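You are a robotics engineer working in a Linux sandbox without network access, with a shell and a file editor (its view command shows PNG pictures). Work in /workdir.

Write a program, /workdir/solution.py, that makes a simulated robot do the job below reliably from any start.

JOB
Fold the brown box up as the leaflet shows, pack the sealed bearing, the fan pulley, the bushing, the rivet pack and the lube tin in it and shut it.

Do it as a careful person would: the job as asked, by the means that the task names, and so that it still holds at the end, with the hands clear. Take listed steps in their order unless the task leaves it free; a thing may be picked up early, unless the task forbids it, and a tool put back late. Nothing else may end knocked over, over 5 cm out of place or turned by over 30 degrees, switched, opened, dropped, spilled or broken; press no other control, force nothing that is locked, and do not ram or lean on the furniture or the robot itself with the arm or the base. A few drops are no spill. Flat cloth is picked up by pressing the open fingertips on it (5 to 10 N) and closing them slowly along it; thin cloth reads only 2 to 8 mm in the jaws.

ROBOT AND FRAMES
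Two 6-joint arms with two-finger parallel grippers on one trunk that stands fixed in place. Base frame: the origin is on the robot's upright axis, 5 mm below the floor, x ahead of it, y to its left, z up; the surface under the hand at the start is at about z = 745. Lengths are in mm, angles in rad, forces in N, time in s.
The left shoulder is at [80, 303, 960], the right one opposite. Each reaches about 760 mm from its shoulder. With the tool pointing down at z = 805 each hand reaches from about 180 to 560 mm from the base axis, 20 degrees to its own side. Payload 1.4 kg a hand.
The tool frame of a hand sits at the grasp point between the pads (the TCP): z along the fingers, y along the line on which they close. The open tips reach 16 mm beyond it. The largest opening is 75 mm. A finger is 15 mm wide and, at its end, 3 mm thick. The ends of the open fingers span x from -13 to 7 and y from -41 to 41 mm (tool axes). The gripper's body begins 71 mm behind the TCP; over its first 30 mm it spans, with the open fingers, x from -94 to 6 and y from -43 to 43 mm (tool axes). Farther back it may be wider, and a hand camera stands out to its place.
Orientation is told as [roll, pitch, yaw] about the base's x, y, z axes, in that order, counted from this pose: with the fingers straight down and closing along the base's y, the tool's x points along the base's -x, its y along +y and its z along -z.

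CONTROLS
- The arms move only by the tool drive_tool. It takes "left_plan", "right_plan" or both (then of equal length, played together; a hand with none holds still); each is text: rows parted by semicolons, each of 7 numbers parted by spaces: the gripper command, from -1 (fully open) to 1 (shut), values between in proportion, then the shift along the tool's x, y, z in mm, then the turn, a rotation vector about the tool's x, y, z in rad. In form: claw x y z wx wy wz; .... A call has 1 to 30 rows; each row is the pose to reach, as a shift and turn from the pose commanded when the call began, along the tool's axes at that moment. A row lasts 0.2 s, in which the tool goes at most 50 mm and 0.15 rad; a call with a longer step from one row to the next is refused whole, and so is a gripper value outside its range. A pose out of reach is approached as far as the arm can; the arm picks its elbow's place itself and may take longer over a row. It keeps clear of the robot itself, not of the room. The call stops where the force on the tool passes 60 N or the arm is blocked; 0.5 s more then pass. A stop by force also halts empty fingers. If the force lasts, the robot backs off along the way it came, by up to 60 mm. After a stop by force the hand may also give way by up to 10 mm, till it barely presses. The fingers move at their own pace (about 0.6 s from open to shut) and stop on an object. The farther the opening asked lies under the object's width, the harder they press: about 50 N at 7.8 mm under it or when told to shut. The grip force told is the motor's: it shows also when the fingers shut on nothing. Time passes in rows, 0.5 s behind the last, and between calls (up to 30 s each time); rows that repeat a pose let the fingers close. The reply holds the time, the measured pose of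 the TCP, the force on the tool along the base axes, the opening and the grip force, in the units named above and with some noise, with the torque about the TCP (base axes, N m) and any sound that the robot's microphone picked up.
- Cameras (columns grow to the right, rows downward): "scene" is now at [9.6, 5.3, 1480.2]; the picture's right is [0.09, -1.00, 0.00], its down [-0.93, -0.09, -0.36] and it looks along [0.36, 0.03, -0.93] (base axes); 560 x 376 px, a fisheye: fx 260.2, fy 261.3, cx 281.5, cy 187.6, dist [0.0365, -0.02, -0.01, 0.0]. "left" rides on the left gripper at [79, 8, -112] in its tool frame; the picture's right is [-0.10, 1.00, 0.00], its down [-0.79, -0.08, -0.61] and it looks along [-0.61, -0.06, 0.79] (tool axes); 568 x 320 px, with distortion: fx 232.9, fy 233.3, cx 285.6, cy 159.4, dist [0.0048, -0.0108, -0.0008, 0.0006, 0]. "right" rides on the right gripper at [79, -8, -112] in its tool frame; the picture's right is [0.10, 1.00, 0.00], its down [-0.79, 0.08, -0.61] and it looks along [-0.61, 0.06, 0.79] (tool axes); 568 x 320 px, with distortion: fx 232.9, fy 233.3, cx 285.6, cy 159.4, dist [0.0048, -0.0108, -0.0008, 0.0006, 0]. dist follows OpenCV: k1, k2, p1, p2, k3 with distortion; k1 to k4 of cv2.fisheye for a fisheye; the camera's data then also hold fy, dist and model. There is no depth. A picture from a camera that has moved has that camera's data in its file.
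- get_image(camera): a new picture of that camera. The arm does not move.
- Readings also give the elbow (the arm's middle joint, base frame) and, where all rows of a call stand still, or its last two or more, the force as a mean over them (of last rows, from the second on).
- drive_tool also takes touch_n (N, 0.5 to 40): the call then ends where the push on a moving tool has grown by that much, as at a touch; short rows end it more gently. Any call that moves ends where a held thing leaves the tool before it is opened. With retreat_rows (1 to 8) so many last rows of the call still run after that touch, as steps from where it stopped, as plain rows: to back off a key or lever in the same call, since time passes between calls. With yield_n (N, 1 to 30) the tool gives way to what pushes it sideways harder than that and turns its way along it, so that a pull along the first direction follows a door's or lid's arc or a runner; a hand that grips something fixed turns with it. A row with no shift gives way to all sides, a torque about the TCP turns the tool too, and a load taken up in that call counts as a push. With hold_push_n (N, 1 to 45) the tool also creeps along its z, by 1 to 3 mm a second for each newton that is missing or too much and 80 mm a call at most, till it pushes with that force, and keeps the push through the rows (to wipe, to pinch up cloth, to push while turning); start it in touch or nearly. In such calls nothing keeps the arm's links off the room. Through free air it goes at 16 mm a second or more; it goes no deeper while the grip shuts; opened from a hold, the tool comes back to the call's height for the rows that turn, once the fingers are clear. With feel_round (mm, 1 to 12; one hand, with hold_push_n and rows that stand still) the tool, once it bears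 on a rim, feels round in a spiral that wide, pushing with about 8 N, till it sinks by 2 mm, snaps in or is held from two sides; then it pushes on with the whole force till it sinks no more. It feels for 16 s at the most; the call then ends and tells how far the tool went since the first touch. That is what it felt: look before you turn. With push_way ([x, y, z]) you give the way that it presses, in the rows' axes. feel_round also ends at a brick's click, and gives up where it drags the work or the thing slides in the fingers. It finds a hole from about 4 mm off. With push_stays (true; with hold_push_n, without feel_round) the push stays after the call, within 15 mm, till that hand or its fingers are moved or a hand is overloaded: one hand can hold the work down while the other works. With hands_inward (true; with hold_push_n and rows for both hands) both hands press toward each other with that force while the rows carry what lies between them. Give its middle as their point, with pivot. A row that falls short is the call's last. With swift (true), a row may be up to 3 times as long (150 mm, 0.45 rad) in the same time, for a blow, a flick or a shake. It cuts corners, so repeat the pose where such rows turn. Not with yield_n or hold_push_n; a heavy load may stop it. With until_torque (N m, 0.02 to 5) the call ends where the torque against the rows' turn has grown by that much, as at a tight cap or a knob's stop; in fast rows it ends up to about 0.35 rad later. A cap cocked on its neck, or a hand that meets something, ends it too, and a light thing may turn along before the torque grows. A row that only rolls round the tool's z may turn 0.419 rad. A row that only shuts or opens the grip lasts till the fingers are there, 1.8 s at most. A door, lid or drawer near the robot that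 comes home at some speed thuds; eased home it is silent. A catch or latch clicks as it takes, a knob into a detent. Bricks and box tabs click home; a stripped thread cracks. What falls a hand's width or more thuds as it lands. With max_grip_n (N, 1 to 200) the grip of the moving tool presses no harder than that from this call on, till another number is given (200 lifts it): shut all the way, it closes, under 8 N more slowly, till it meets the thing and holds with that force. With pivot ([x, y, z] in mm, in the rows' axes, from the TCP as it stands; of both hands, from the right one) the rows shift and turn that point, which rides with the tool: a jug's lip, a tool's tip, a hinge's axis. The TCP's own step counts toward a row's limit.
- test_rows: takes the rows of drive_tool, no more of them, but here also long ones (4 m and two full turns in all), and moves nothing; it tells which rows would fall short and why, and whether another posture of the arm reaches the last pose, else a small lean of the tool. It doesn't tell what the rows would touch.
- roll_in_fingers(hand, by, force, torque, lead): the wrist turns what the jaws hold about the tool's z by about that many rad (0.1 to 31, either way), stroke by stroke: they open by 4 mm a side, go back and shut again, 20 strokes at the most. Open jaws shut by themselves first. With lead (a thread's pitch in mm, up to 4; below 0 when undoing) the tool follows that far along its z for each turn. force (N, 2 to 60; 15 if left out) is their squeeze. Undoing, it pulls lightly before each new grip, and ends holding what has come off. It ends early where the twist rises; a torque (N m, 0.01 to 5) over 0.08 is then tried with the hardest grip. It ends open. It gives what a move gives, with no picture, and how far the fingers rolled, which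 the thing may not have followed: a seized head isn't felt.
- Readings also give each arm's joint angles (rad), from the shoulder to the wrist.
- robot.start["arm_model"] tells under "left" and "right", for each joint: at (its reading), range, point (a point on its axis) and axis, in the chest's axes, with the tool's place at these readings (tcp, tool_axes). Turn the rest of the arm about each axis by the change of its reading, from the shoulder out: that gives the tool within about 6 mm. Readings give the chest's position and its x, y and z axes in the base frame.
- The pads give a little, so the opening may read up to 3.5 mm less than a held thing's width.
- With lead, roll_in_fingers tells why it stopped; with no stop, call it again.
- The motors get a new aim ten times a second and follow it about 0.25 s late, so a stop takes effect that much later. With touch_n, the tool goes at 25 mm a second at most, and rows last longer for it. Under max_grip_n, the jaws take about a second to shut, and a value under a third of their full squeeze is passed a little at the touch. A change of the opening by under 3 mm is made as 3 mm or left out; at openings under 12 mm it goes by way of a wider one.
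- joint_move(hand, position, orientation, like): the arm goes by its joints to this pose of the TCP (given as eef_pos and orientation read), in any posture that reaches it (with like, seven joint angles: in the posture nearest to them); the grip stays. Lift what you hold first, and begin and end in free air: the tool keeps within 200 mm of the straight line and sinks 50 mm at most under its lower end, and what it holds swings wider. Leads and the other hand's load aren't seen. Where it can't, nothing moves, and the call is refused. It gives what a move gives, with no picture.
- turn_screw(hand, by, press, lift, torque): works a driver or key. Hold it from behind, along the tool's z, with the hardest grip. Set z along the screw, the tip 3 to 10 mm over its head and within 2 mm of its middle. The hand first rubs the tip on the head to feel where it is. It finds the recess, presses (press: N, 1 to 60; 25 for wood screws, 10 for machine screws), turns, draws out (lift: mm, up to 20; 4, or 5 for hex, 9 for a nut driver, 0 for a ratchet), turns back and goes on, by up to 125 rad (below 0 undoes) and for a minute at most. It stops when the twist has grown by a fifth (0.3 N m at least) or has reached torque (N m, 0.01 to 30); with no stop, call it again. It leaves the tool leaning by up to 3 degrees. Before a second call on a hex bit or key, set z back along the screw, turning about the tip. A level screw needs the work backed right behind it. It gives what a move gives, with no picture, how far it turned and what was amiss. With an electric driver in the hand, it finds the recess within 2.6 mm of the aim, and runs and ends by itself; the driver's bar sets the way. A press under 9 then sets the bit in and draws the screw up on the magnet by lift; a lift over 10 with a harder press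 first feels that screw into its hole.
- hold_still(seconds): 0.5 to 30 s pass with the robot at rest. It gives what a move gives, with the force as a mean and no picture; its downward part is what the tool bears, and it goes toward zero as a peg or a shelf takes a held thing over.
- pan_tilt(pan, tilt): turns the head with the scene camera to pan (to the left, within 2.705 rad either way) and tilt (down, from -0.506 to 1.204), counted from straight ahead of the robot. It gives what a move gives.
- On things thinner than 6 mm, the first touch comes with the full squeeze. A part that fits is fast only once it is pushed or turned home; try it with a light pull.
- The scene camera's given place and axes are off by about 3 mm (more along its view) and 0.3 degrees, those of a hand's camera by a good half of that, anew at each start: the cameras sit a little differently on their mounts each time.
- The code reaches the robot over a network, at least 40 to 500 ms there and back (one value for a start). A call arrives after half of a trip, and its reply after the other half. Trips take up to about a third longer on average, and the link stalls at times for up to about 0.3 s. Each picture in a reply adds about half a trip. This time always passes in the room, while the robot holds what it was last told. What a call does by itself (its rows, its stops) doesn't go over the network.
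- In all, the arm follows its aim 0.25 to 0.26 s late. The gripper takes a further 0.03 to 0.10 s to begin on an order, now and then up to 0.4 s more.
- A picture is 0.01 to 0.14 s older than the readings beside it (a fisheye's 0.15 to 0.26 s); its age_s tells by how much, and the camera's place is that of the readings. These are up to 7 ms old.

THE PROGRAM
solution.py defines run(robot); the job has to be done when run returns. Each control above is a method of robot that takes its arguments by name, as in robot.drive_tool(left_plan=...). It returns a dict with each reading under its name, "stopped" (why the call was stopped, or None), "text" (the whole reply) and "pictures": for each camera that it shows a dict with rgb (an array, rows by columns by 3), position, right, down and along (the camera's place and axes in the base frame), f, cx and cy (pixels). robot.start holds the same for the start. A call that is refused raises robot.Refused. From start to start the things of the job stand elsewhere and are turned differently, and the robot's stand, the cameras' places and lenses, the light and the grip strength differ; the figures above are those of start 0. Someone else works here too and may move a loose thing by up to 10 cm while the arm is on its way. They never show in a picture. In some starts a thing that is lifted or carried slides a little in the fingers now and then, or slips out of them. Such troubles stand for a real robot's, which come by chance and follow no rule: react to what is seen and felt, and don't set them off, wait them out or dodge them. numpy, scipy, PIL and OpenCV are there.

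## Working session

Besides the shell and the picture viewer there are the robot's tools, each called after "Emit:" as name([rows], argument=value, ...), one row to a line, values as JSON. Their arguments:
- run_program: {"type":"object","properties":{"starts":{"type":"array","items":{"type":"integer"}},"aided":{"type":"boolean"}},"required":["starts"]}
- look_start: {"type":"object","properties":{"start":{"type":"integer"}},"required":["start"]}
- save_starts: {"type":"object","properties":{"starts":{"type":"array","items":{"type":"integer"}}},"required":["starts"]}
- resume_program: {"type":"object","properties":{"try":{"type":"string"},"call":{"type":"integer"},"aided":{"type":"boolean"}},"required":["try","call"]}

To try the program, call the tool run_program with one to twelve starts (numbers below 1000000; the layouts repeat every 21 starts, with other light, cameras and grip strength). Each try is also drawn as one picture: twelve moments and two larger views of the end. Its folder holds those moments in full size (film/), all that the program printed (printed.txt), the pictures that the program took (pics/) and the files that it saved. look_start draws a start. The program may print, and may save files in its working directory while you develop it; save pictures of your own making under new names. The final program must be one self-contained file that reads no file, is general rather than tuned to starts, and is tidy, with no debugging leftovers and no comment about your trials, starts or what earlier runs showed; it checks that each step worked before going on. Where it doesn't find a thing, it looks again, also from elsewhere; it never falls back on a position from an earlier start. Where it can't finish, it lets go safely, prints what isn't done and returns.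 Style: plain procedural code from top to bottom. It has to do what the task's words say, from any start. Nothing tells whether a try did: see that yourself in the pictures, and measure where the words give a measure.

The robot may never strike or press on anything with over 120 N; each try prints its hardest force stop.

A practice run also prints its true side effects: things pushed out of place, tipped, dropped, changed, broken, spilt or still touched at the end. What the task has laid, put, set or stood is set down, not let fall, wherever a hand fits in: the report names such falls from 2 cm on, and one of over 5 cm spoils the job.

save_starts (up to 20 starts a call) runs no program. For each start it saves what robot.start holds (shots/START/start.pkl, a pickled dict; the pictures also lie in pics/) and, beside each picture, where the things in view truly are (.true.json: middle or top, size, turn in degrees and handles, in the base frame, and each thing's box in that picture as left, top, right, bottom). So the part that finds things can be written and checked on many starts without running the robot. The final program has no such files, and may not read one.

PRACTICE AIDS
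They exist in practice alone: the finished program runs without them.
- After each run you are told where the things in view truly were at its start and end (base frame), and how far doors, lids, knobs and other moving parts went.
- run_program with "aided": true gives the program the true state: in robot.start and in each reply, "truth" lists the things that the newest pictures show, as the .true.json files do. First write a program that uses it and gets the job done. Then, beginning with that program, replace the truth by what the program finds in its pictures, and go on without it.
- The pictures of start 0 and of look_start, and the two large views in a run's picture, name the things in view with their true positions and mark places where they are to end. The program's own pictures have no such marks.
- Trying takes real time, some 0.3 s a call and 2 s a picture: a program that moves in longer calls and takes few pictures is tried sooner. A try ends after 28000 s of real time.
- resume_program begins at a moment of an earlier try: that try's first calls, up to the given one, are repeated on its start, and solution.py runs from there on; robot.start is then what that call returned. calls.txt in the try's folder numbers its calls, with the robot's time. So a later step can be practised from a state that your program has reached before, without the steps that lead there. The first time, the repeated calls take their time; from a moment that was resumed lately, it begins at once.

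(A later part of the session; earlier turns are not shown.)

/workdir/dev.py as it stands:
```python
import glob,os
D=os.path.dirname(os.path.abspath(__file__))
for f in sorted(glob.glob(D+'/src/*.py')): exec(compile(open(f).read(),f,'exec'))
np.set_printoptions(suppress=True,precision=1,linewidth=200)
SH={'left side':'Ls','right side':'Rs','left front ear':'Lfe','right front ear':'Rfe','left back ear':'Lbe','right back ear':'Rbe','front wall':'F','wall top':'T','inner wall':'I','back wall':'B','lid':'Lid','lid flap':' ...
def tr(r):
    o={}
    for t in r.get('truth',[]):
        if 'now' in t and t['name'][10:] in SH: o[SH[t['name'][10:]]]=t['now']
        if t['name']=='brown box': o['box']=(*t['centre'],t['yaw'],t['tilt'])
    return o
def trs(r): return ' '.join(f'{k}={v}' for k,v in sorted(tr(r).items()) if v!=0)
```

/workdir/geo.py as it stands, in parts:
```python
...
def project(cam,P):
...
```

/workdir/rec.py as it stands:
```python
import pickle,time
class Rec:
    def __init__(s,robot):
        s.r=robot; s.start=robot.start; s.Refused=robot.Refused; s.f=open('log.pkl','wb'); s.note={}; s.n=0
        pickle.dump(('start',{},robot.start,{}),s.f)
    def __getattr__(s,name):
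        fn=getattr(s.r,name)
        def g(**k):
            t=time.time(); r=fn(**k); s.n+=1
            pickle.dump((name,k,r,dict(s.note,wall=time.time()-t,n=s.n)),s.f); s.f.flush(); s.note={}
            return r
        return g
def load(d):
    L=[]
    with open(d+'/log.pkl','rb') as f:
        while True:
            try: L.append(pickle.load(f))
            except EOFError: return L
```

View /workdir/start0/pics/000_scene.png

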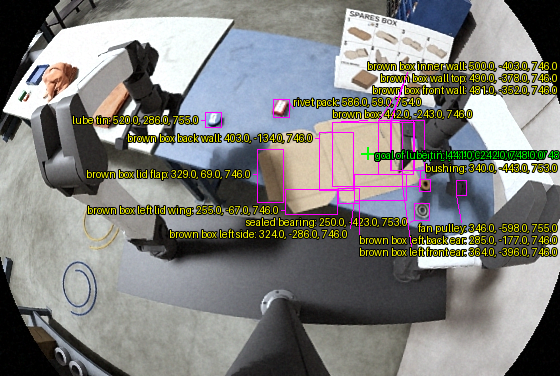

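```bash
cd /workdir && ls v runs runs/011_start18 && cat flat0.py cal1.py parts.py tab.py
```

```text
runs:
004_start4
005_start4
006_start18
007_start18
008_start18
009_start18
010_start18
011_start18

runs/011_start18:
calls.txt
film
film.png
log.pkl
pics
printed.txt
solution.py

v:
a.png
all0.png
all18.png
all9.png
b.png
fit006.pkl
mask_left.png
mask_right.png
rect.png
s0.png
from kin import *
import rec,pickle
from scipy.ndimage import map_coordinates
np.set_printoptions(suppress=True,precision=1,linewidth=200)
half=[(39,-192.7),(39.1,-195.4),(74,-195.4),(74.1,-192.7),(98,-192.7),(99.5,-146.4),(105.5,-146),(139,-146),(148.7,-127),(148.7,-88.3),(149.6,-88.2),(149.6,88.2),(147.3,88.3),(147.3,125),(138,144),(104.5,144),(96.5,145),(108,151),(121,163),(135,190),(135,292),(96.5,307),(96.5,312.6),(90.5,312.6),(79,352.5)]
OUT=np.array(half+[(-x,y) for x,y in half[::-1]],float)
def samples(poly,step=5):
    P=[];N=[]
    for a,b in zip(poly,np.roll(poly,-1,0)):
        l=np.linalg.norm(b-a)
        if l<12: continue
        t=(b-a)/l
        for s in np.arange(4,l-3.9,step): P.append(a+t*s); N.append([t[1],-t[0]])
    return np.c_[P,np.zeros(len(P))],np.c_[N,np.zeros(len(P))]
def warm(rgb):
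    f=cv2.GaussianBlur(rgb.astype(np.float32),(0,0),0.7)+4
    return (f[...,0]-f[...,2])/(f[...,0]+f[...,2])
def moved(cam,d):
    R=rot(d[3:]); c=dict(cam); c['position']=cam['position']+d[:3]
    for k in('right','down','along'): c[k]=R@cam[k]
    return c
def fit(cam,c,Rb,mask,OUT=OUT):
    P0,N=samples(OUT); N=N@Rb.T; W=warm(cam['rgb']); V=cv2.GaussianBlur(cam['rgb'][...,0].astype(np.float32),(0,0),0.5)
    for rng in (30,30,20,20,12,8,5,4,3,3,3):
        P=P0@Rb.T+c
        P[:,2]+=np.where(((cam['position']-P)*N).sum(1)>0,-1.5,1.5)
        uv=project(cam,P); T=np.cross([0,0,1],N); t=project(cam,P+T)-uv; n=np.c_[t[:,1],-t[:,0]]; n/=np.linalg.norm(n,axis=1)[:,None]
        n*=np.sign(((project(cam,P+N)-uv)*n).sum(1))[:,None]
        dd=P-cam['position']; front=dd@cam['along']>0.55*np.linalg.norm(dd,axis=1)
        s=np.arange(-rng-3,rng+3.01,0.5); S=uv[:,None]+s[None,:,None]*n[:,None]
        g=lambda I,cv=0:map_coordinates(I,[S[...,1],S[...,0]],order=1,cval=cv)
        w=g(W); m=g(mask.astype(np.float32),1)>0; v=g(V)
        sc=w[:,:-8]-w[:,8:]; bad=m[:,:-8]|m[:,8:]|(w[:,:-8]<0.12)|(v[:,:-8]<v[:,8:])
        sc[bad]=0
        ok=sc.max(1)>0.15
        if rng<=4: sc=(v[:,2:-6]-v[:,6:-2])*(sc>0.1)
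        i=sc.argmax(1); ok&=front&(i>0)&(i<sc.shape[1]-1)
        i=np.clip(i,1,sc.shape[1]-2); r=np.arange(len(i)); a,b,cc=sc[r,i-1],sc[r,i],sc[r,i+1]
        e=s[i+4]+0.25*(a-cc)/np.minimum(a-2*b+cc,-1e-6)
        Jm=np.stack([((project(moved(cam,d),P)-uv)*n).sum(1) for d in np.diag([1,1,1,.002,.002,.002])],1)[ok]; e=e[ok]
        d=np.zeros(6)
        for _ in range(5):
            res=e-Jm@d; wt=1/(1+(res/(rng/6))**2)
            H=(Jm.T*wt)@Jm+np.diag([1,1,1,0.01,.01,.01])*(rng**2/20 if rng>4 else 0.01)
            d=np.linalg.solve(H,(Jm.T*wt)@e)
        cam=moved(cam,d*[1,1,1,.002,.002,.002])
    cam['obs']=(P[ok],uv[ok]+n[ok]*e[:,None],n[ok],np.nonzero(ok)[0]); return cam,ok.sum(),np.median(np.abs(res)) if ok.sum() else 9,H
if __name__=='__main__':
    L=rec.load('runs/006_start18'); c=np.array([380,-100,742.]); Rb=rot([0,0,np.radians(5)])
    out=[];acc=0;cnt=0
    X,Y=np.meshgrid(np.arange(-165,165,1/3),np.arange(-210,370,1/3),indexing='ij'); G=np.stack([X,Y,0*X+1.5],-1)@Rb.T+c
    for h in('left','right'):
        V=[(i,r) for i,(n,k,r,_) in enumerate(L) if n=='get_image' and k['camera']==h]
        st=np.array([r['pictures'][h]['rgb'] for i,r in V]); mask=np.percentile(st.max(-1),70,axis=0)<95
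        mask=cv2.dilate(mask.astype(np.uint8),np.ones((7,7),np.uint8)); cv2.imwrite(f'v/mask_{h}.png',mask*255)
        for i,r in V:
            cam0=r['pictures'][h]; cam,n,e,H=fit(cam0,c,Rb,mask)
            A0=np.array([cam0[k] for k in('right','down','along')]).T; A=np.array([cam[k] for k in('right','down','along')]).T
            D=A@np.linalg.inv(A0); r=L[i-1][2]; p=np.array(r[h+'_eef_pos']); pt=cam['position']+D@(p-cam0['position'])
            print(h,i,n,round(e,2),'tcp err',pt-p,'rot',np.degrees(rotvec(D)),'sd',np.sqrt(np.diag(np.linalg.inv(H)))[:3])
            out.append((h,i,n,e,pt,D@rmat(r[h+'_orientation']),H,cam['obs'],{k:v for k,v in cam0.items() if k!='rgb'},{k:v for k,v in r.items() if k!='pictures'},L[i-2][3]))
            if n>80 and e<0.5:
                uv=project(cam,G).astype(np.float32); d=G-cam['position']; dist=np.linalg.norm(d,axis=-1)
                w=(cv2.remap(mask,uv[...,0],uv[...,1],0,borderValue=1)==0)*(d@cam['along']>0.55*dist)*(200/dist)**6
                acc=acc+cv2.remap(cam['rgb'],uv[...,0],uv[...,1],cv2.INTER_CUBIC,borderMode=cv2.BORDER_REPLICATE)*w[...,None]; cnt=cnt+w
    cv2.imwrite('v/a.png',(acc/(cnt[...,None]+1e-9))[...,::-1]); pickle.dump(out,open('v/fit006.pkl','wb'))
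from flat0 import *
import sys
np.set_printoptions(suppress=True,precision=1,linewidth=200)
out=pickle.load(open('v/fit006.pkl','rb')); st=pickle.load(open('shots/18/start.pkl','rb'))
M=np.array([0.1,1.4,1.0,0.45,0.35,0.9])
def skew(v): return np.array([[0,-v[2],v[1]],[v[2],0,-v[0]],[-v[1],v[0],0]])
seg=[]
for j,(a,b) in enumerate(zip(OUT,np.roll(OUT,-1,0))):
    l=np.linalg.norm(b-a)
    if l>=12: seg+=[min(j,len(OUT)-2-j) if j<len(OUT)-1 else len(half)]*len(np.arange(4,l-3.9,5))
seg=np.array(seg); NS=len(half)+1; _,NN=samples(OUT); NN=NN@rot([0,0,np.radians(5)]).T
def feats(k,q,sg,cp):
    p,R,P,A=k.chain(q); F={}
    C=np.array([P[1],(P[1]+P[2])/2,(P[2]+P[3])/2,P[4],P[5],P[5]+R[:,2]*45+R[:,0]*12])
    Mo=np.array([np.cross(C[j:]-P[j],np.outer(M[j:],[0,0,-9.81e-3])).sum(0) for j in range(6)]); g=(Mo*A).sum(1)
    tw=lambda a,pt:np.r_[np.cross(a,cp-pt),a]*1e-3
    Jq=np.array([tw(A[j],P[j]) for j in range(6)]).T
    tr=lambda a:np.r_[a,0,0,0]
    F['off']=(Jq,40); F['grav']=(Jq*g,[.01,3,3,10,10,10]); F['dir']=(Jq*sg,5); F['gs']=(Jq*np.tanh(g/.05),5); F['scale']=(Jq*(q-k.q0),10)
    F['sin']=(np.hstack([Jq*np.sin(q),Jq*np.cos(q)]),10)
    F['cam']=(np.array([tr(a) for a in R.T]+[tw(a,cp) for a in R.T]).T,[2,2,2,3,3,3])
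    F['tool']=(np.array([tr(a) for a in R.T]+[tw(a,p) for a in R.T]).T,[10,10,10,40,40,40])
    F['baset']=(np.array([tr(a) for a in np.eye(3)]).T,10)
    F['baser']=(np.array([tw(a,P[0]) for a in np.eye(3)[:2]]).T,15)
    F['rotw']=(np.array([tw(a,p) for a in np.eye(3)]).T,40)
    u=lambda v:v/np.linalg.norm(v)
    F['len']=(np.array([tr(u(P[j+1]-P[j])) for j in (1,2,3)]).T,5)
    F['twist']=(np.array([tw(a,P[j]) for j in(0,1,2,3) for a in (u(np.cross(A[1],P[j+1]-P[j])),u(np.cross(A[1],np.cross(A[1],P[j+1]-P[j]))))]+[tw(u(np.cross(A[4],A[5])),P[5])]).T,10)
    F['bend']=(np.array([tw(Mo[j]-g[j]*A[j],P[j]) for j in range(6)]).T,[3,3,3,10,10,10])
    return F
def data(h):
    k=Kin(st,h); D=[]
    for o in out:
        if o[0]!=h or o[2]<70 or o[3]>0.4: continue
        r=o[9]; p=np.array(r[h+'_eef_pos']); R=rmat(r[h+'_orientation']); q=k.ik(p,R,np.array(r[h+'_joint angles'])[J])[0]
        cam0=o[8]; Rm=o[5]@R.T; d=np.r_[o[4]+Rm@(cam0['position']-p)-cam0['position'],rotvec(Rm)]; cam=moved(cam0,d)
        P,uv,n,idx=o[7]; u0=project(cam,P); sc=np.array([1,1,1,.002,.002,.002])*.1
        Jm=np.stack([((project(moved(cam,e),P)-u0)*n).sum(1) for e in np.diag(sc)],1)/sc
        Js=np.zeros((len(P),NS)); Js[np.arange(len(P)),seg[idx]]=((project(cam,P+NN[idx])-u0)*n).sum(1)
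        D.append((k,q,np.sign(o[10]['q']-o[10]['qprev']),cam0,p,R,cam,Rm,Jm,Js,((uv-u0)*n).sum(1)))
    return D
def solve(D,use,show=False):
    off=np.zeros(6)
    for it in range(3):
        A=[];b=[]
        for k,q,sg,cam0,p,R,cam,Rm,Jm,Js,e in D:
            p1,R1=k.fk(q+off*1e-3); cp=p1+R1@R.T@(cam0['position']-p); F=feats(k,q+off*1e-3,sg,cp)
            d=np.r_[cam['position']-cp,rotvec(Rm@R@R1.T)]+F['off'][0]@off
            A.append(np.hstack([Jm@np.hstack([F[u][0] for u in use]),Js])); b.append(e+Jm@d)
        sd=np.concatenate([np.ones(F[u][0].shape[1])*F[u][1] for u in use]+[np.ones(NS)*.3])
        ln=np.cumsum([len(x) for x in b])[:-1]; A=np.vstack(A); b=np.concatenate(b); w=np.ones(len(b))
        for _ in range(12):
            x=np.linalg.solve((A.T*w)@A+np.diag(4/sd**2),(A.T*w)@b); r=b-A@x; w=1/(1+(r/.6)**2)
        off=x[:6]
    print(use,round(np.log1p((r/.6)**2).sum()),np.round(np.percentile(np.abs(r),[50,80,95]),2).tolist())
    if show:
        i=0
        for u in use: n=F[u][0].shape[1]; print('   ',u,x[i:i+n]); i+=n
        print('   shape',x[i:]); print('   views',np.array([np.median(np.abs(v)) for v in np.split(r,ln)]))
if __name__=='__main__':
  for h in('left','right'):
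    D=data(h); base=['off','cam','dir']
    solve(D,base)
    for u in('grav','tool','baset','baser','rotw','len','twist','bend','sin'): solve(D,base+[u])
    solve(D,base+['grav','baset','baser'],1)
    solve(D,base+['grav','gs','tool','baset','baser','rotw','len','twist','bend','scale'],1)
import json,numpy as np,collections
D=collections.defaultdict(list)
for i in range(21):
    T={}
    for c in ('scene','left','right'):
        for t in json.load(open(f'/workdir/shots/{i}/pics/000_{c}.true.json'))['things']:
            T.setdefault(t['name'],t)
    b=T['brown box']; a=np.radians(b['yaw']); Rb=np.array([[np.cos(a),-np.sin(a),0],[np.sin(a),np.cos(a),0],[0,0,1]])
    f=lambda p:(np.array(p)-b['centre'])@Rb
    for n,t in T.items():
        if 'pivot' in t:
            D[n].append(np.r_[f(t['centre']),f(t['pivot']),f(t['handles'][0]) if 'handles' in t else np.zeros(3),np.array(t['axis'])@Rb])
    D['inside'].append(f(T['brown box inside']['top']))
np.set_printoptions(suppress=True,linewidth=200)
for n in sorted(D): print(f'{n:28}',len(D[n]),np.round(np.mean(D[n],0),1))
import json,glob,numpy as np
for i in range(21):
    T={}
    for c in ('scene','left','right'):
        for t in json.load(open(f'shots/{i}/pics/000_{c}.true.json'))['things']:
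            T.setdefault(t['name'],t)
    b=T.get('brown box')
    print(i,'box',b and (b['centre'],b['size'],b['yaw']), 'inside',T.get('brown box inside',{}).get('size'))
    print('    ',[(n,T[n]['centre'],T[n]['size'],T[n]['yaw'],T[n]['tilt']) for n in T if not n.startswith('brown')])
```

View /workdir/runs/011_start18/film.png

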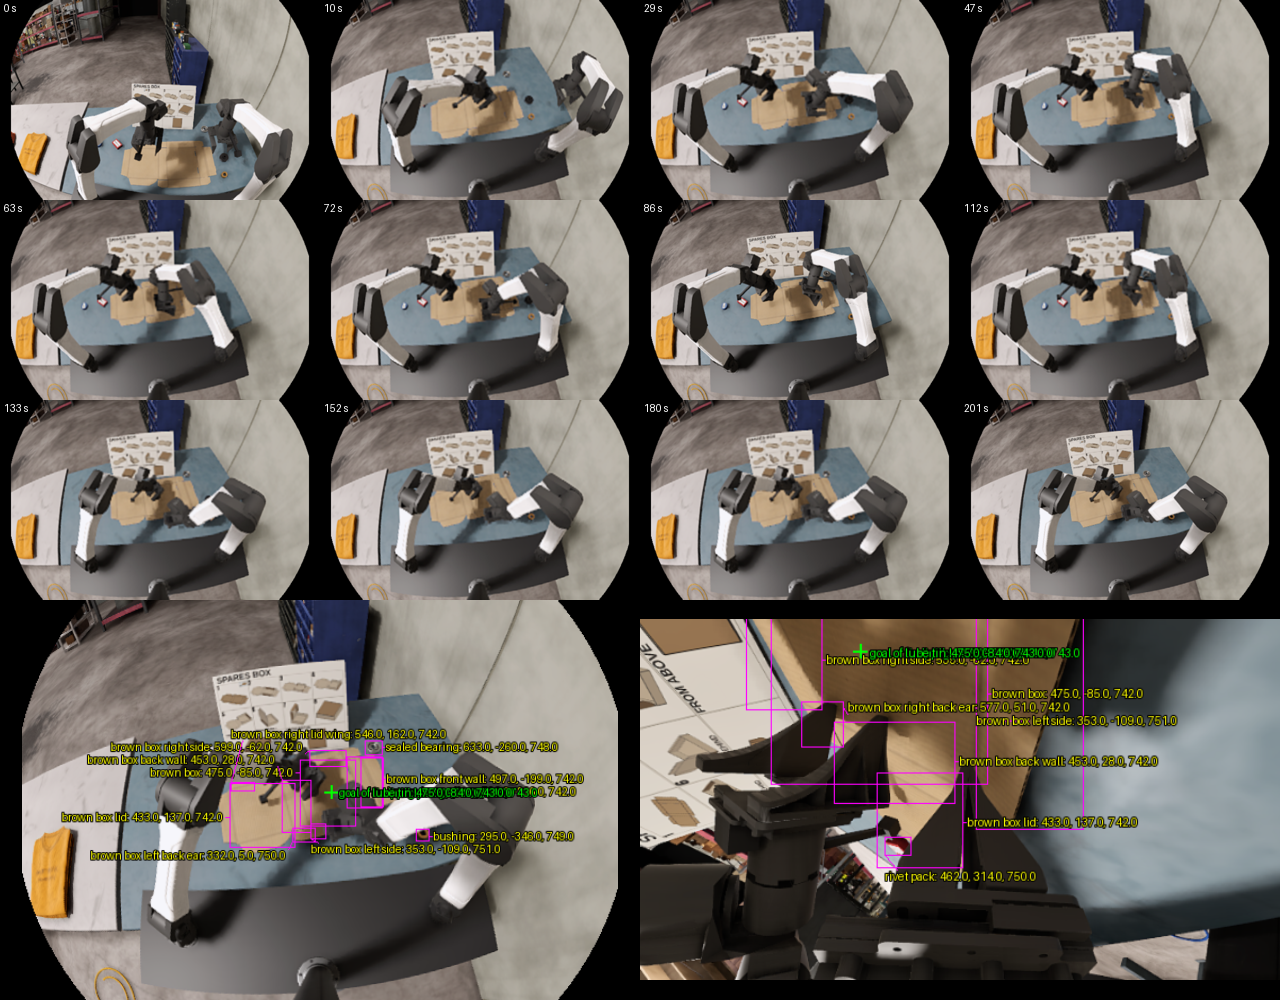

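View /workdir/v/rect.png

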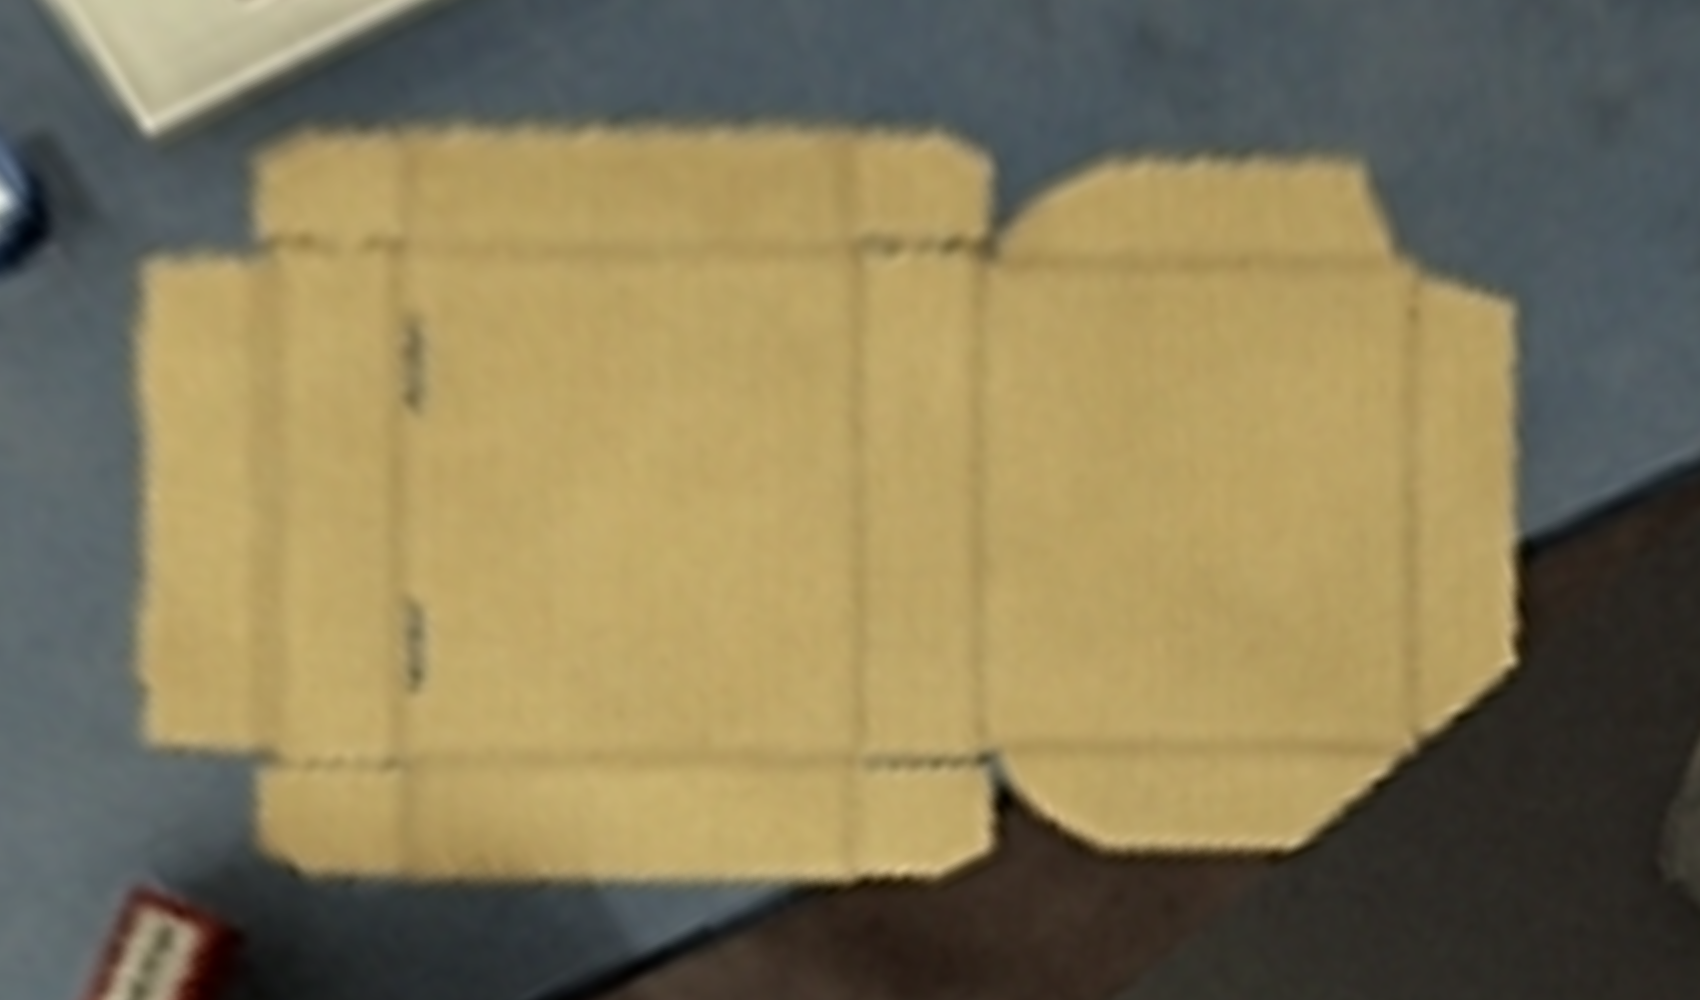

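```bash
cd /workdir && python3 -c "
import json
d=json.load(open('shots/18/pics/000_scene.true.json'))
for t in d['things']: print(json.dumps(t)[:420])
print([k for k in d])
"; ls runs/011_start18/film; cat runs/011_start18/printed.txt | tail -30
```

```text
{"name": "brown box", "centre": [380.0, -100.0, 742.0], "size": [203.0, 183.0, 3.0], "yaw": 5.0, "tilt": 0, "foot_top_z": [740.0, 743.0], "box": [292, 276, 361, 338]}
{"name": "sealed bearing", "centre": [631.0, -260.0, 748.0], "size": [52.0, 50.0, 15.0], "yaw": 115.0, "tilt": 0, "foot_top_z": [740.0, 755.0], "box": [356, 236, 370, 250]}
{"name": "brown box inside", "top": [380.0, -98.0, 743.0], "size": [176.0, 146.0], "yaw": 5.0}
{"name": "fan pulley", "centre": [410.0, -363.0, 751.0], "size": [56.0, 54.0, 21.0], "yaw": 34.0, "tilt": 0, "foot_top_z": [740.0, 762.0], "box": [391, 287, 410, 306]}
{"name": "bushing", "centre": [295.0, -346.0, 749.0], "size": [37.0, 36.0, 17.0], "yaw": -121.0, "tilt": 0, "foot_top_z": [740.0, 757.0], "box": [393, 321, 409, 336]}
{"name": "rivet pack", "centre": [462.0, 314.0, 750.0], "size": [64.0, 41.0, 20.0], "yaw": -128.0, "tilt": 0, "foot_top_z": [740.0, 760.0], "box": [189, 260, 211, 282]}
{"name": "lube tin", "centre": [443.0, 445.0, 750.0], "size": [48.0, 48.0, 20.0], "yaw": -180.0, "tilt": 0, "foot_top_z": [740.0, 760.0], "box": [162, 268, 172, 278]}
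{"name": "brown box wall top", "centre": [393.0, -243.0, 742.0], "moves": "turns", "axis": [-1.0, -0.08, 0.0], "pivot": [392.0, -239.0, 742.0], "now": -0.0, "shut_open": [90.0, 0.0], "box": [355, 275, 378, 334]}
{"name": "brown box inner wall", "centre": [395.0, -270.0, 742.0], "handles": [[396.0, -285.0, 742.0]], "moves": "turns", "axis": [-1.0, -0.08, 0.0], "pivot": [393.0, -246.0, 742.0], "now": 0.0, "shut_open": [90.0, 0.0], "box": [357, 273, 393, 333]}
{"name": "brown box lid", "centre": [361.0, 125.0, 742.0], "moves": "turns", "axis": [1.0, 0.08, 0.0], "pivot": [369.0, 39.0, 742.0], "now": 0.0, "shut_open": [90.0, 0.0], "box": [214, 278, 278, 337]}
{"name": "brown box front wall", "centre": [390.0, -216.0, 742.0], "moves": "turns", "axis": [-1.0, -0.08, 0.0], "pivot": [388.0, -191.0, 742.0], "now": -0.0, "shut_open": [90.0, 0.0], "box": [343, 274, 377, 336]}
{"name": "brown box back wall", "centre": [371.0, 15.0, 742.0], "moves": "turns", "axis": [1.0, 0.08, 0.0], "pivot": [373.0, -9.0, 742.0], "now": -0.0, "shut_open": [90.0, 0.0], "box": [276, 278, 295, 338]}
{"name": "brown box left lid wing", "centre": [246.0, 119.0, 742.0], "handles": [[232.0, 128.0, 742.0]], "moves": "turns", "axis": [-0.08, 1.0, 0.0], "pivot": [265.0, 117.0, 742.0], "now": 0.0, "shut_open": [90.0, 0.0], "box": [221, 334, 276, 350]}
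{"name": "brown box left front ear", "centre": [265.0, -228.0, 742.0], "handles": [[277.0, -250.0, 742.0]], "moves": "turns", "axis": [-1.0, -0.08, 0.0], "pivot": [262.0, -199.0, 742.0], "now": -0.0, "shut_open": [90.0, 0.0], "box": [353, 332, 377, 349]}
{"name": "brown box left back ear", "centre": [246.0, 4.0, 742.0], "handles": [[254.0, 25.0, 742.0]], "moves": "turns", "axis": [1.0, 0.08, 0.0], "pivot": [247.0, -23.0, 742.0], "now": 0.0, "shut_open": [90.0, 0.0], "box": [276, 339, 296, 353]}
{"name": "brown box lid flap", "centre": [352.0, 231.0, 742.0], "handles": [[351.0, 243.0, 742.0]], "moves": "turns", "axis": [1.0, 0.08, 0.0], "pivot": [354.0, 211.0, 742.0], "now": 0.0, "shut_open": [90.0, 0.0], "box": [202, 278, 229, 333]}
['time_s', 'things']
00_0s.png
01_10s.png
02_29s.png
03_47s.png
04_63s.png
05_72s.png
06_86s.png
07_112s.png
08_133s.png
09_152s.png
10_180s.png
11_201s.png
VARIANT 0 15 8
down tip [-151.8   -9.2   -1. ] F [-0.7  0.8 15.1] box=(445.0, -97.0, 742.0, 5.0, 0)
close 68.8 tip [-147.5   -9.8   -1.4] F [-1.6  0.3 16.8] box=(444.0, -97.0, 742.0, 5.0, 0)
roll 55.6 tip [-128.1   -8.8   12.4] F [-0.8 -0.1 14.5] box=(451.0, -95.0, 742.0, 4.0, 0)
roll 28.9 tip [-108.6   -7.6   14. ] F [-1.2 -1.3 12.5] box=(442.0, -95.0, 742.0, 3.0, 0)
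(458.0, -92.0, 742.0, 5.0, 0)
free tip [-86.8 -16.2  71.3] F [-3.9 -2.1  0.2] box=(458.0, -92.0, 742.0, 5.0, 0)
VARIANT 20 25 16
down tip [-155.1   -9.4   -2.3] F [-1.4 -1.  24. ] box=(458.0, -92.0, 742.0, 5.0, 0)
close 69.2 tip [-151.2   -9.3   -2.5] F [-0.2 -0.8 23.9] box=(456.0, -92.0, 742.0, 5.0, 0)
roll 67.6 tip [-143.6   -9.9   16.2] F [-2.8  1.2 24.5] Ls=22.5 box=(458.0, -92.0, 742.0, 5.0, 0)
roll 63.2 tip [-133.1  -10.6   31.5] F [-1.9 -0.5 25. ] Ls=46.0 box=(458.0, -92.0, 742.0, 5.0, 0)
(459.0, -92.0, 742.0, 5.0, 0)
free tip [-85.4 -27.4  77.1] F [-0.7  0.2 -1.5] Ls=19.3 box=(459.0, -92.0, 742.0, 5.0, 0)
Ls=19.3 box=(459.0, -92.0, 742.0, 5.0, 0)
Ls=19.3 box=(459.0, -92.0, 742.0, 5.0, 0)
(459.0, -93.0, 742.0, 5.0, 0)
under tip [-170.8  -19.2   -3.2] F [-26.3  -8.1  39.6] Ls=19.3 box=(458.0, -93.0, 742.0, 5.0, 0)
push 60 tip [-144.2  -17.2   15.6] F [-4.4  1.2 -3.2] Ls=30.5 box=(461.0, -93.0, 742.0, 5.0, 0)
  back tip [-144.5  -14.3    0.4] F [-7.7 -3.5 15.7] Ls=15.4 box=(461.0, -93.0, 742.0, 5.0, 0)
push 90 tip [-129.8  -20.7   17.6] F [-7.3 -1.4  1.6] Ls=40.3 box=(469.0, -89.0, 742.0, 8.0, 0)
  back tip [-136.2  -11.6   14.6] F [ 0.3 -0.9  1.9] Ls=23.9 box=(469.0, -89.0, 742.0, 8.0, 0)
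push 110 tip [-127.4  -27.1   13.4] F [-10.4  -3.4   3. ] Ls=27.4 box=(477.0, -84.0, 742.0, 11.0, 0)
  back tip [-119.4   -7.2   33.8] F [1.3 0.2 0.8] Ls=21.1 Rfe=0.2 box=(476.0, -85.0, 742.0, 11.0, 0)
push 125 tip [-57.  -10.4  50.4] F [-1.6 -1.3  0.2] Ls=21.1 box=(476.0, -85.0, 742.0, 11.0, 0)
  back tip [-110.2   -6.8   40.3] F [ 2.8  0.1 -0.7] Ls=21.1 Rfe=0.2 box=(476.0, -85.0, 742.0, 11.0, 0)
push 140 tip [-60.2 -12.7  35.9] F [-3.2 -1.2  0.6] Ls=21.1 box=(476.0, -85.0, 742.0, 11.0, 0)
  back tip [-100.4   -5.5   42.8] F [ 2.1  0.3 -2.7] Ls=21.1 box=(475.0, -85.0, 742.0, 11.0, 0)
Ls=21.1 box=(475.0, -85.0, 742.0, 11.0, 0)
Ls=21.1 box=(475.0, -85.0, 742.0, 11.0, 0)
```

```bash
cd /workdir && cat > top.py <<'E'
import pickle,json,sys
from geo import *
ims=[]
for i in map(int,sys.argv[1:]):
    s=pickle.load(open(f'shots/{i}/start.pkl','rb')); cam=s['pictures']['scene']
    T={t['name']:t for t in json.load(open(f'shots/{i}/pics/000_scene.true.json'))['things']}
    z=T['brown box']['centre'][2]; k=4.
    X,Y=np.meshgrid(np.arange(950,50,-k),np.arange(700,-850,-k),indexing='ij')
    uv=project(cam,np.stack([X,Y,X*0+z],-1)).astype(np.float32)
    im=cv2.remap(cam['rgb'],uv[...,0],uv[...,1],cv2.INTER_CUBIC)[...,::-1].copy()
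    px=lambda x,y:(int((700-y)/k),int((950-x)/k))
    for sy in(300,-300): cv2.circle(im,px(60,sy),int(480/k),(0,255,0),1)
    cv2.drawMarker(im,px(440,0),(0,0,255),0,8); cv2.putText(im,str(i),(4,16),0,.6,(0,255,255),2); ims.append(im)
while len(ims)%4: ims.append(ims[0]*0)
cv2.imwrite('v/a.png',np.vstack([np.hstack(ims[i:i+4]) for i in range(0,len(ims),4)]))
E
python3 top.py $(seq 0 20)
```

```text
(no output)
```

View /workdir/v/a.png

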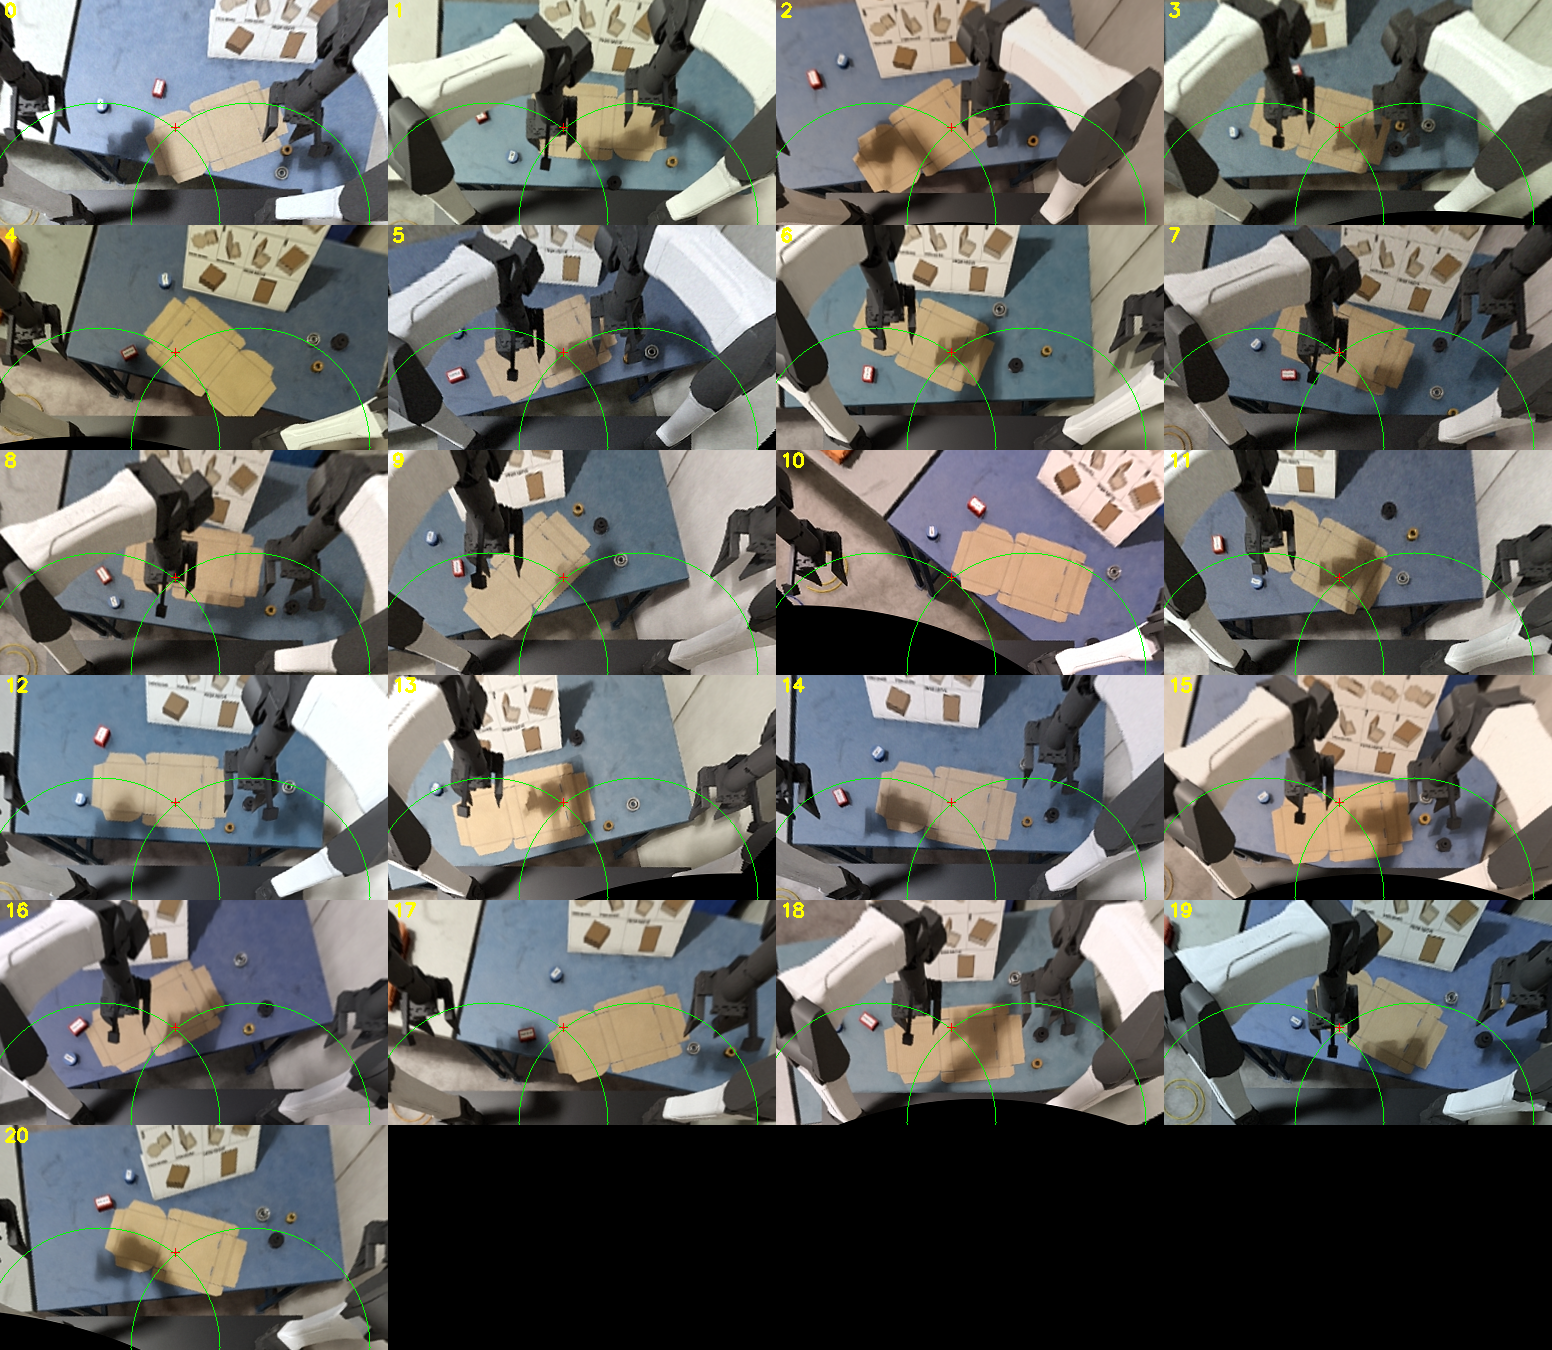

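```bash
cd /workdir && mkdir -p old && cp src/*.py old/ && cp exp.py old/exp011.py && cat > src/a_base.py <<'E'
"""Fold the spares box, pack the five parts into it and shut it.

Lengths are in mm, forces in N, angles in rad. The box frame has its origin in the middle of the
floor panel, y toward the lid and z up. Most geometry functions also take stacks of their arguments.
"""
from itertools import product
from types import SimpleNamespace

import cv2
import numpy as np
from scipy.spatial.transform import Rotation

EX, EY, EZ = np.eye(3)
TOOL_DOWN = np.diag([-1.0, 1.0, -1.0])
DEG = np.pi / 180

world = SimpleNamespace()


class Failed(Exception):
    """A step could not be completed."""


# ---------------------------------------------------------------- geometry

def vec(*values):
    return np.array(values, float)


def norm(v):
    return np.sqrt(dot(v, v))


def dot(a, b):
    return (a * b).sum(-1)


def unit(v):
    return v / np.maximum(norm(v), 1e-9)[..., None]


def cross(a, b):
    return a[..., [1, 2, 0]] * b[..., [2, 0, 1]] - a[..., [2, 0, 1]] * b[..., [1, 2, 0]]


def apply(R, v):
    return (R @ v[..., None])[..., 0]


def inverse(R):
    return np.swapaxes(R, -1, -2)


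def blend(a, b, angle):
    """The direction that lies at this angle from a toward b."""
    return np.cos(angle)[..., None] * a + np.sin(angle)[..., None] * b


def rot(vector):
    angle = norm(vector)[..., None, None]
    K = cross(np.eye(3), unit(vector)[..., None, :])
    return np.eye(3) + np.sin(angle) * K + (1 - np.cos(angle)) * (K @ K)


def turn(axis, angle):
    return rot(axis * np.asarray(angle)[..., None])


def rotvec(R):
    return Rotation.from_matrix(R).as_rotvec()


def wrap(angle):
    return (angle + np.pi) % (2 * np.pi) - np.pi


E
cat > src/b_arm.py <<'E'
# ---------------------------------------------------------------- arm model

JOINTS = [0, 1, 3, 4, 5, 6]
SHOULDER = vec(60, 300, 0)                              # the left one, from the chest
SHOULDER_OUT, UPPER_ARM, FOREARM, FOREARM_BEND, WRIST = 20, 264, 252.2, 0.2402, 74
WRIST_TO_TCP = vec(44, 0, 166.3)
LINK_MASS = vec(0.1, 1.4, 1.0, 0.45, 0.35, 0.9)
STIFFNESS = vec(80, 80, 80, 10, 10, 10)                 # N m per rad of command lead
FRICTION = vec(7, 5, 9, 19, 19, 12) * 1e-3              # lead that sets an unloaded joint moving
LOAD_FRICTION = vec(0, 2.4, 2.2, 2, 10, 0) * 1e-3       # more lead per N m of load
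LASH_TORQUE = vec(0.3, 0.3, 0.3, 0.1, 0.1, 0.1)
NO_FORCE = np.zeros(6)                                  # a force, and the tool point it acts at

# An arm's calibration: joint zeros, flex, backlash, shoulder shift and tilt, camera mount.
ZERO, FLEX, LASH, SHIFT, TILT, MOUNT = (slice(0, 6), slice(6, 12), slice(12, 18), slice(18, 21),
                                        slice(21, 24), slice(24, 30))
CAL_MEAN = np.r_[np.zeros(6), -1e-3 * vec(1, 1, 1, 5, 5, 5), np.full(6, -1e-3), np.zeros(12)]
CAL_SPREAD = np.r_[vec(20, 20, 20, 45, 45, 45) * 1e-3, vec(0.5, 0.5, 0.6, 3, 3, 3) * 1e-3,
                   np.full(6, 1e-3), 12, 10, 8, 0.015, 0.015, 1e-4, 1.6, 1.6, 2.0, np.full(3, 0.003)]


def make_arm(start, hand, first_index):
    side = 1 if hand == "left" else -1
    arm = SimpleNamespace(
        hand=hand, side=side, cal=slice(first_index, first_index + len(CAL_MEAN)),
        shoulder=np.array(start["chest position"]) + SHOULDER * [1, side, 1],
        limits=np.array(start["arm_model"][hand]["range"])[JOINTS],
        extra=np.zeros((2, 6)), gap=75.0, way=np.zeros(6))
    read_arm(arm, start)
    arm.command = arm.q.copy()
    return arm


def chain(arm, q):
    """Nominal tool position and axes, joint points and joint axes."""
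    q1, q2, q3, q4, q5, q6 = np.moveaxis(q, -1, 0)
    out, across = blend(EX, EY, -arm.side * q1), blend(EY, -EX, -arm.side * q1)
    shoulder = arm.shoulder + SHOULDER_OUT * out
    elbow = shoulder + UPPER_ARM * blend(EZ, out, q2)
    wrist = elbow + FOREARM * blend(EZ, out, q2 + q3 - FOREARM_BEND)
    ahead = blend(EZ, out, q2 + q3 + q4)
    under = cross(across, ahead)
    hand = wrist + WRIST * ahead
    z = blend(ahead, across, arm.side * (q5 - np.pi / 2))
    x = blend(under, cross(z, under), -arm.side * q6)
    R = np.stack([x, cross(z, x), z], -1)
    points = np.stack([arm.shoulder + 0 * out, shoulder, elbow, wrist, hand, hand], -2)
    axes = np.stack([0 * out - arm.side * EZ, across, across, across, -arm.side * under,
                     -arm.side * z], -2)
    return hand + R @ WRIST_TO_TCP, R, points, axes


def solve_joints(arm, p, R):
    """Nominal inverse kinematics; a pose beyond the reach gives an elbow bent the wrong way."""
    hand = p - R @ WRIST_TO_TCP - arm.shoulder
    heading = np.arctan2(hand[..., 1], hand[..., 0])
    out, across = blend(EX, EY, heading), blend(EY, -EX, heading)
    x, z = R[..., 0], R[..., 2]
    slope = np.pi - np.arctan2(dot(z, out), -z[..., 2])
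    ahead = blend(EZ, out, slope)
    under = cross(across, ahead)
    wrist = hand - WRIST * ahead - SHOULDER_OUT * out
    cosine = (dot(wrist, wrist) - UPPER_ARM ** 2 - FOREARM ** 2) / (2 * UPPER_ARM * FOREARM)
    bend = np.arccos(np.minimum(cosine, 1)) - np.maximum(cosine - 1, 0)
    q2 = np.arctan2(dot(wrist, out), wrist[..., 2]) \
        - np.arctan2(FOREARM * np.sin(bend), UPPER_ARM + FOREARM * np.cos(bend))
    q3 = bend + FOREARM_BEND
    return np.stack([-arm.side * heading, q2, q3, slope - q2 - q3,
                     np.pi / 2 + arm.side * np.arcsin(np.clip(dot(z, across), -1, 1)),
                     -arm.side * np.arctan2(dot(x, cross(z, under)), dot(x, under))], -1)


def joint_loads(arm, q, force=NO_FORCE):
    """Motor torques that bear the arm's weight, and those that exert a force at the fingertips."""
    p, R, points, axes = chain(arm, q)
    centres = (points[..., [1, 1, 2, 4, 5, 5], :] + points[..., [1, 2, 3, 4, 5, 5], :]) / 2
    centres[..., 5, :] += R @ vec(12, 0, 45)
    outer = np.triu(np.ones((6, 6))) * LINK_MASS
    weight = 9.81e-3 * cross(axes, outer @ centres - outer.sum(1)[:, None] * points)[..., 2]
    contact = (p + apply(R, force[..., 3:]))[..., None, :]
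    return weight, 1e-3 * dot(cross(axes, contact - points), force[..., None, :3])


def joint_error(cal, torque):
    """True minus read joint angles."""
    return cal[..., ZERO] + cal[..., FLEX] * torque + cal[..., LASH] * np.tanh(torque / LASH_TORQUE)


def true_chain(arm, q, cal=None):
    """Tool position, tool axes and joint points in the room, for true joint angles."""
    cal = world.x[arm.cal] if cal is None else cal
    p, R, points, _ = chain(arm, q)
    tilt, origin = rot(cal[..., TILT]), arm.shoulder + cal[..., SHIFT]
    return (apply(tilt, p - arm.shoulder) + origin, tilt @ R,
            (points - arm.shoulder) @ inverse(tilt) + origin[..., None, :])


def true_joints_for(arm, p, R):
    cal = world.x[arm.cal]
    back = rot(-cal[TILT])
    return solve_joints(arm, apply(back, p - cal[SHIFT] - arm.shoulder) + arm.shoulder, back @ R)


def motor_torque(arm):
    return joint_loads(arm, arm.q)[0] + STIFFNESS * (arm.command - arm.q)


def true_joints(arm):
    return arm.q + joint_error(world.x[arm.cal], motor_torque(arm))


def tool_pose(arm):
    return true_chain(arm, true_joints(arm))[:2]


def tool_point(arm, point):
    p, R = tool_pose(arm)
    return p + R @ point


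def read_arm(arm, reply):
    arm.read_p = np.array(reply[arm.hand + "_eef_pos"])
    arm.read_R = Rotation.from_euler("xyz", reply[arm.hand + "_orientation"]).as_matrix() @ TOOL_DOWN
    arm.q = solve_joints(arm, arm.read_p, arm.read_R)
    arm.read_gap = reply[arm.hand + "_finger_gap"]
    arm.read_grip = reply[arm.hand + "_grip_force"]


E
cat > t1.py <<'E'
from dev import *
import pickle
np.set_printoptions(precision=4)
E=[]
for i in range(21):
    s=pickle.load(open(f'shots/{i}/start.pkl','rb'))
    for h in('left','right'):
        a=make_arm(s,h,0); m=s['arm_model'][h]
        p,R,P,A=chain(a,a.q)
        E.append(np.r_[a.q-np.array(s[h+'_joint angles'])[JOINTS],np.abs(p-a.read_p).max(),np.abs(A-np.array(m['axis'])[JOINTS]).max(1)])
E=np.array(E); print(E.mean(0),E.std(0)); print(a.limits,make_arm(s,'left',0).limits)
E
python3 t1.py
```

```text
[-0.      0.0004 -0.0005  0.0003  0.     -0.0002  0.      0.      0.0004  0.0004  0.0004  0.0006  0.0006] [0.0009 0.0008 0.0011 0.001  0.0008 0.0011 0.     0.     0.0003 0.0003 0.0003 0.0004 0.0004]
[[-2.5831  3.0194]
 [-1.5359  2.0595]
 [ 0.0349  3.0543]
 [-1.5359  1.5359]
 [ 0.0349  3.1067]
 [-2.0595  2.0595]] [[-2.5831  3.0194]
 [-1.5359  2.0595]
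 [ 0.0349  3.0543]
 [-1.5359  1.5359]
 [ 0.0349  3.1067]
 [-2.0595  2.0595]]
```

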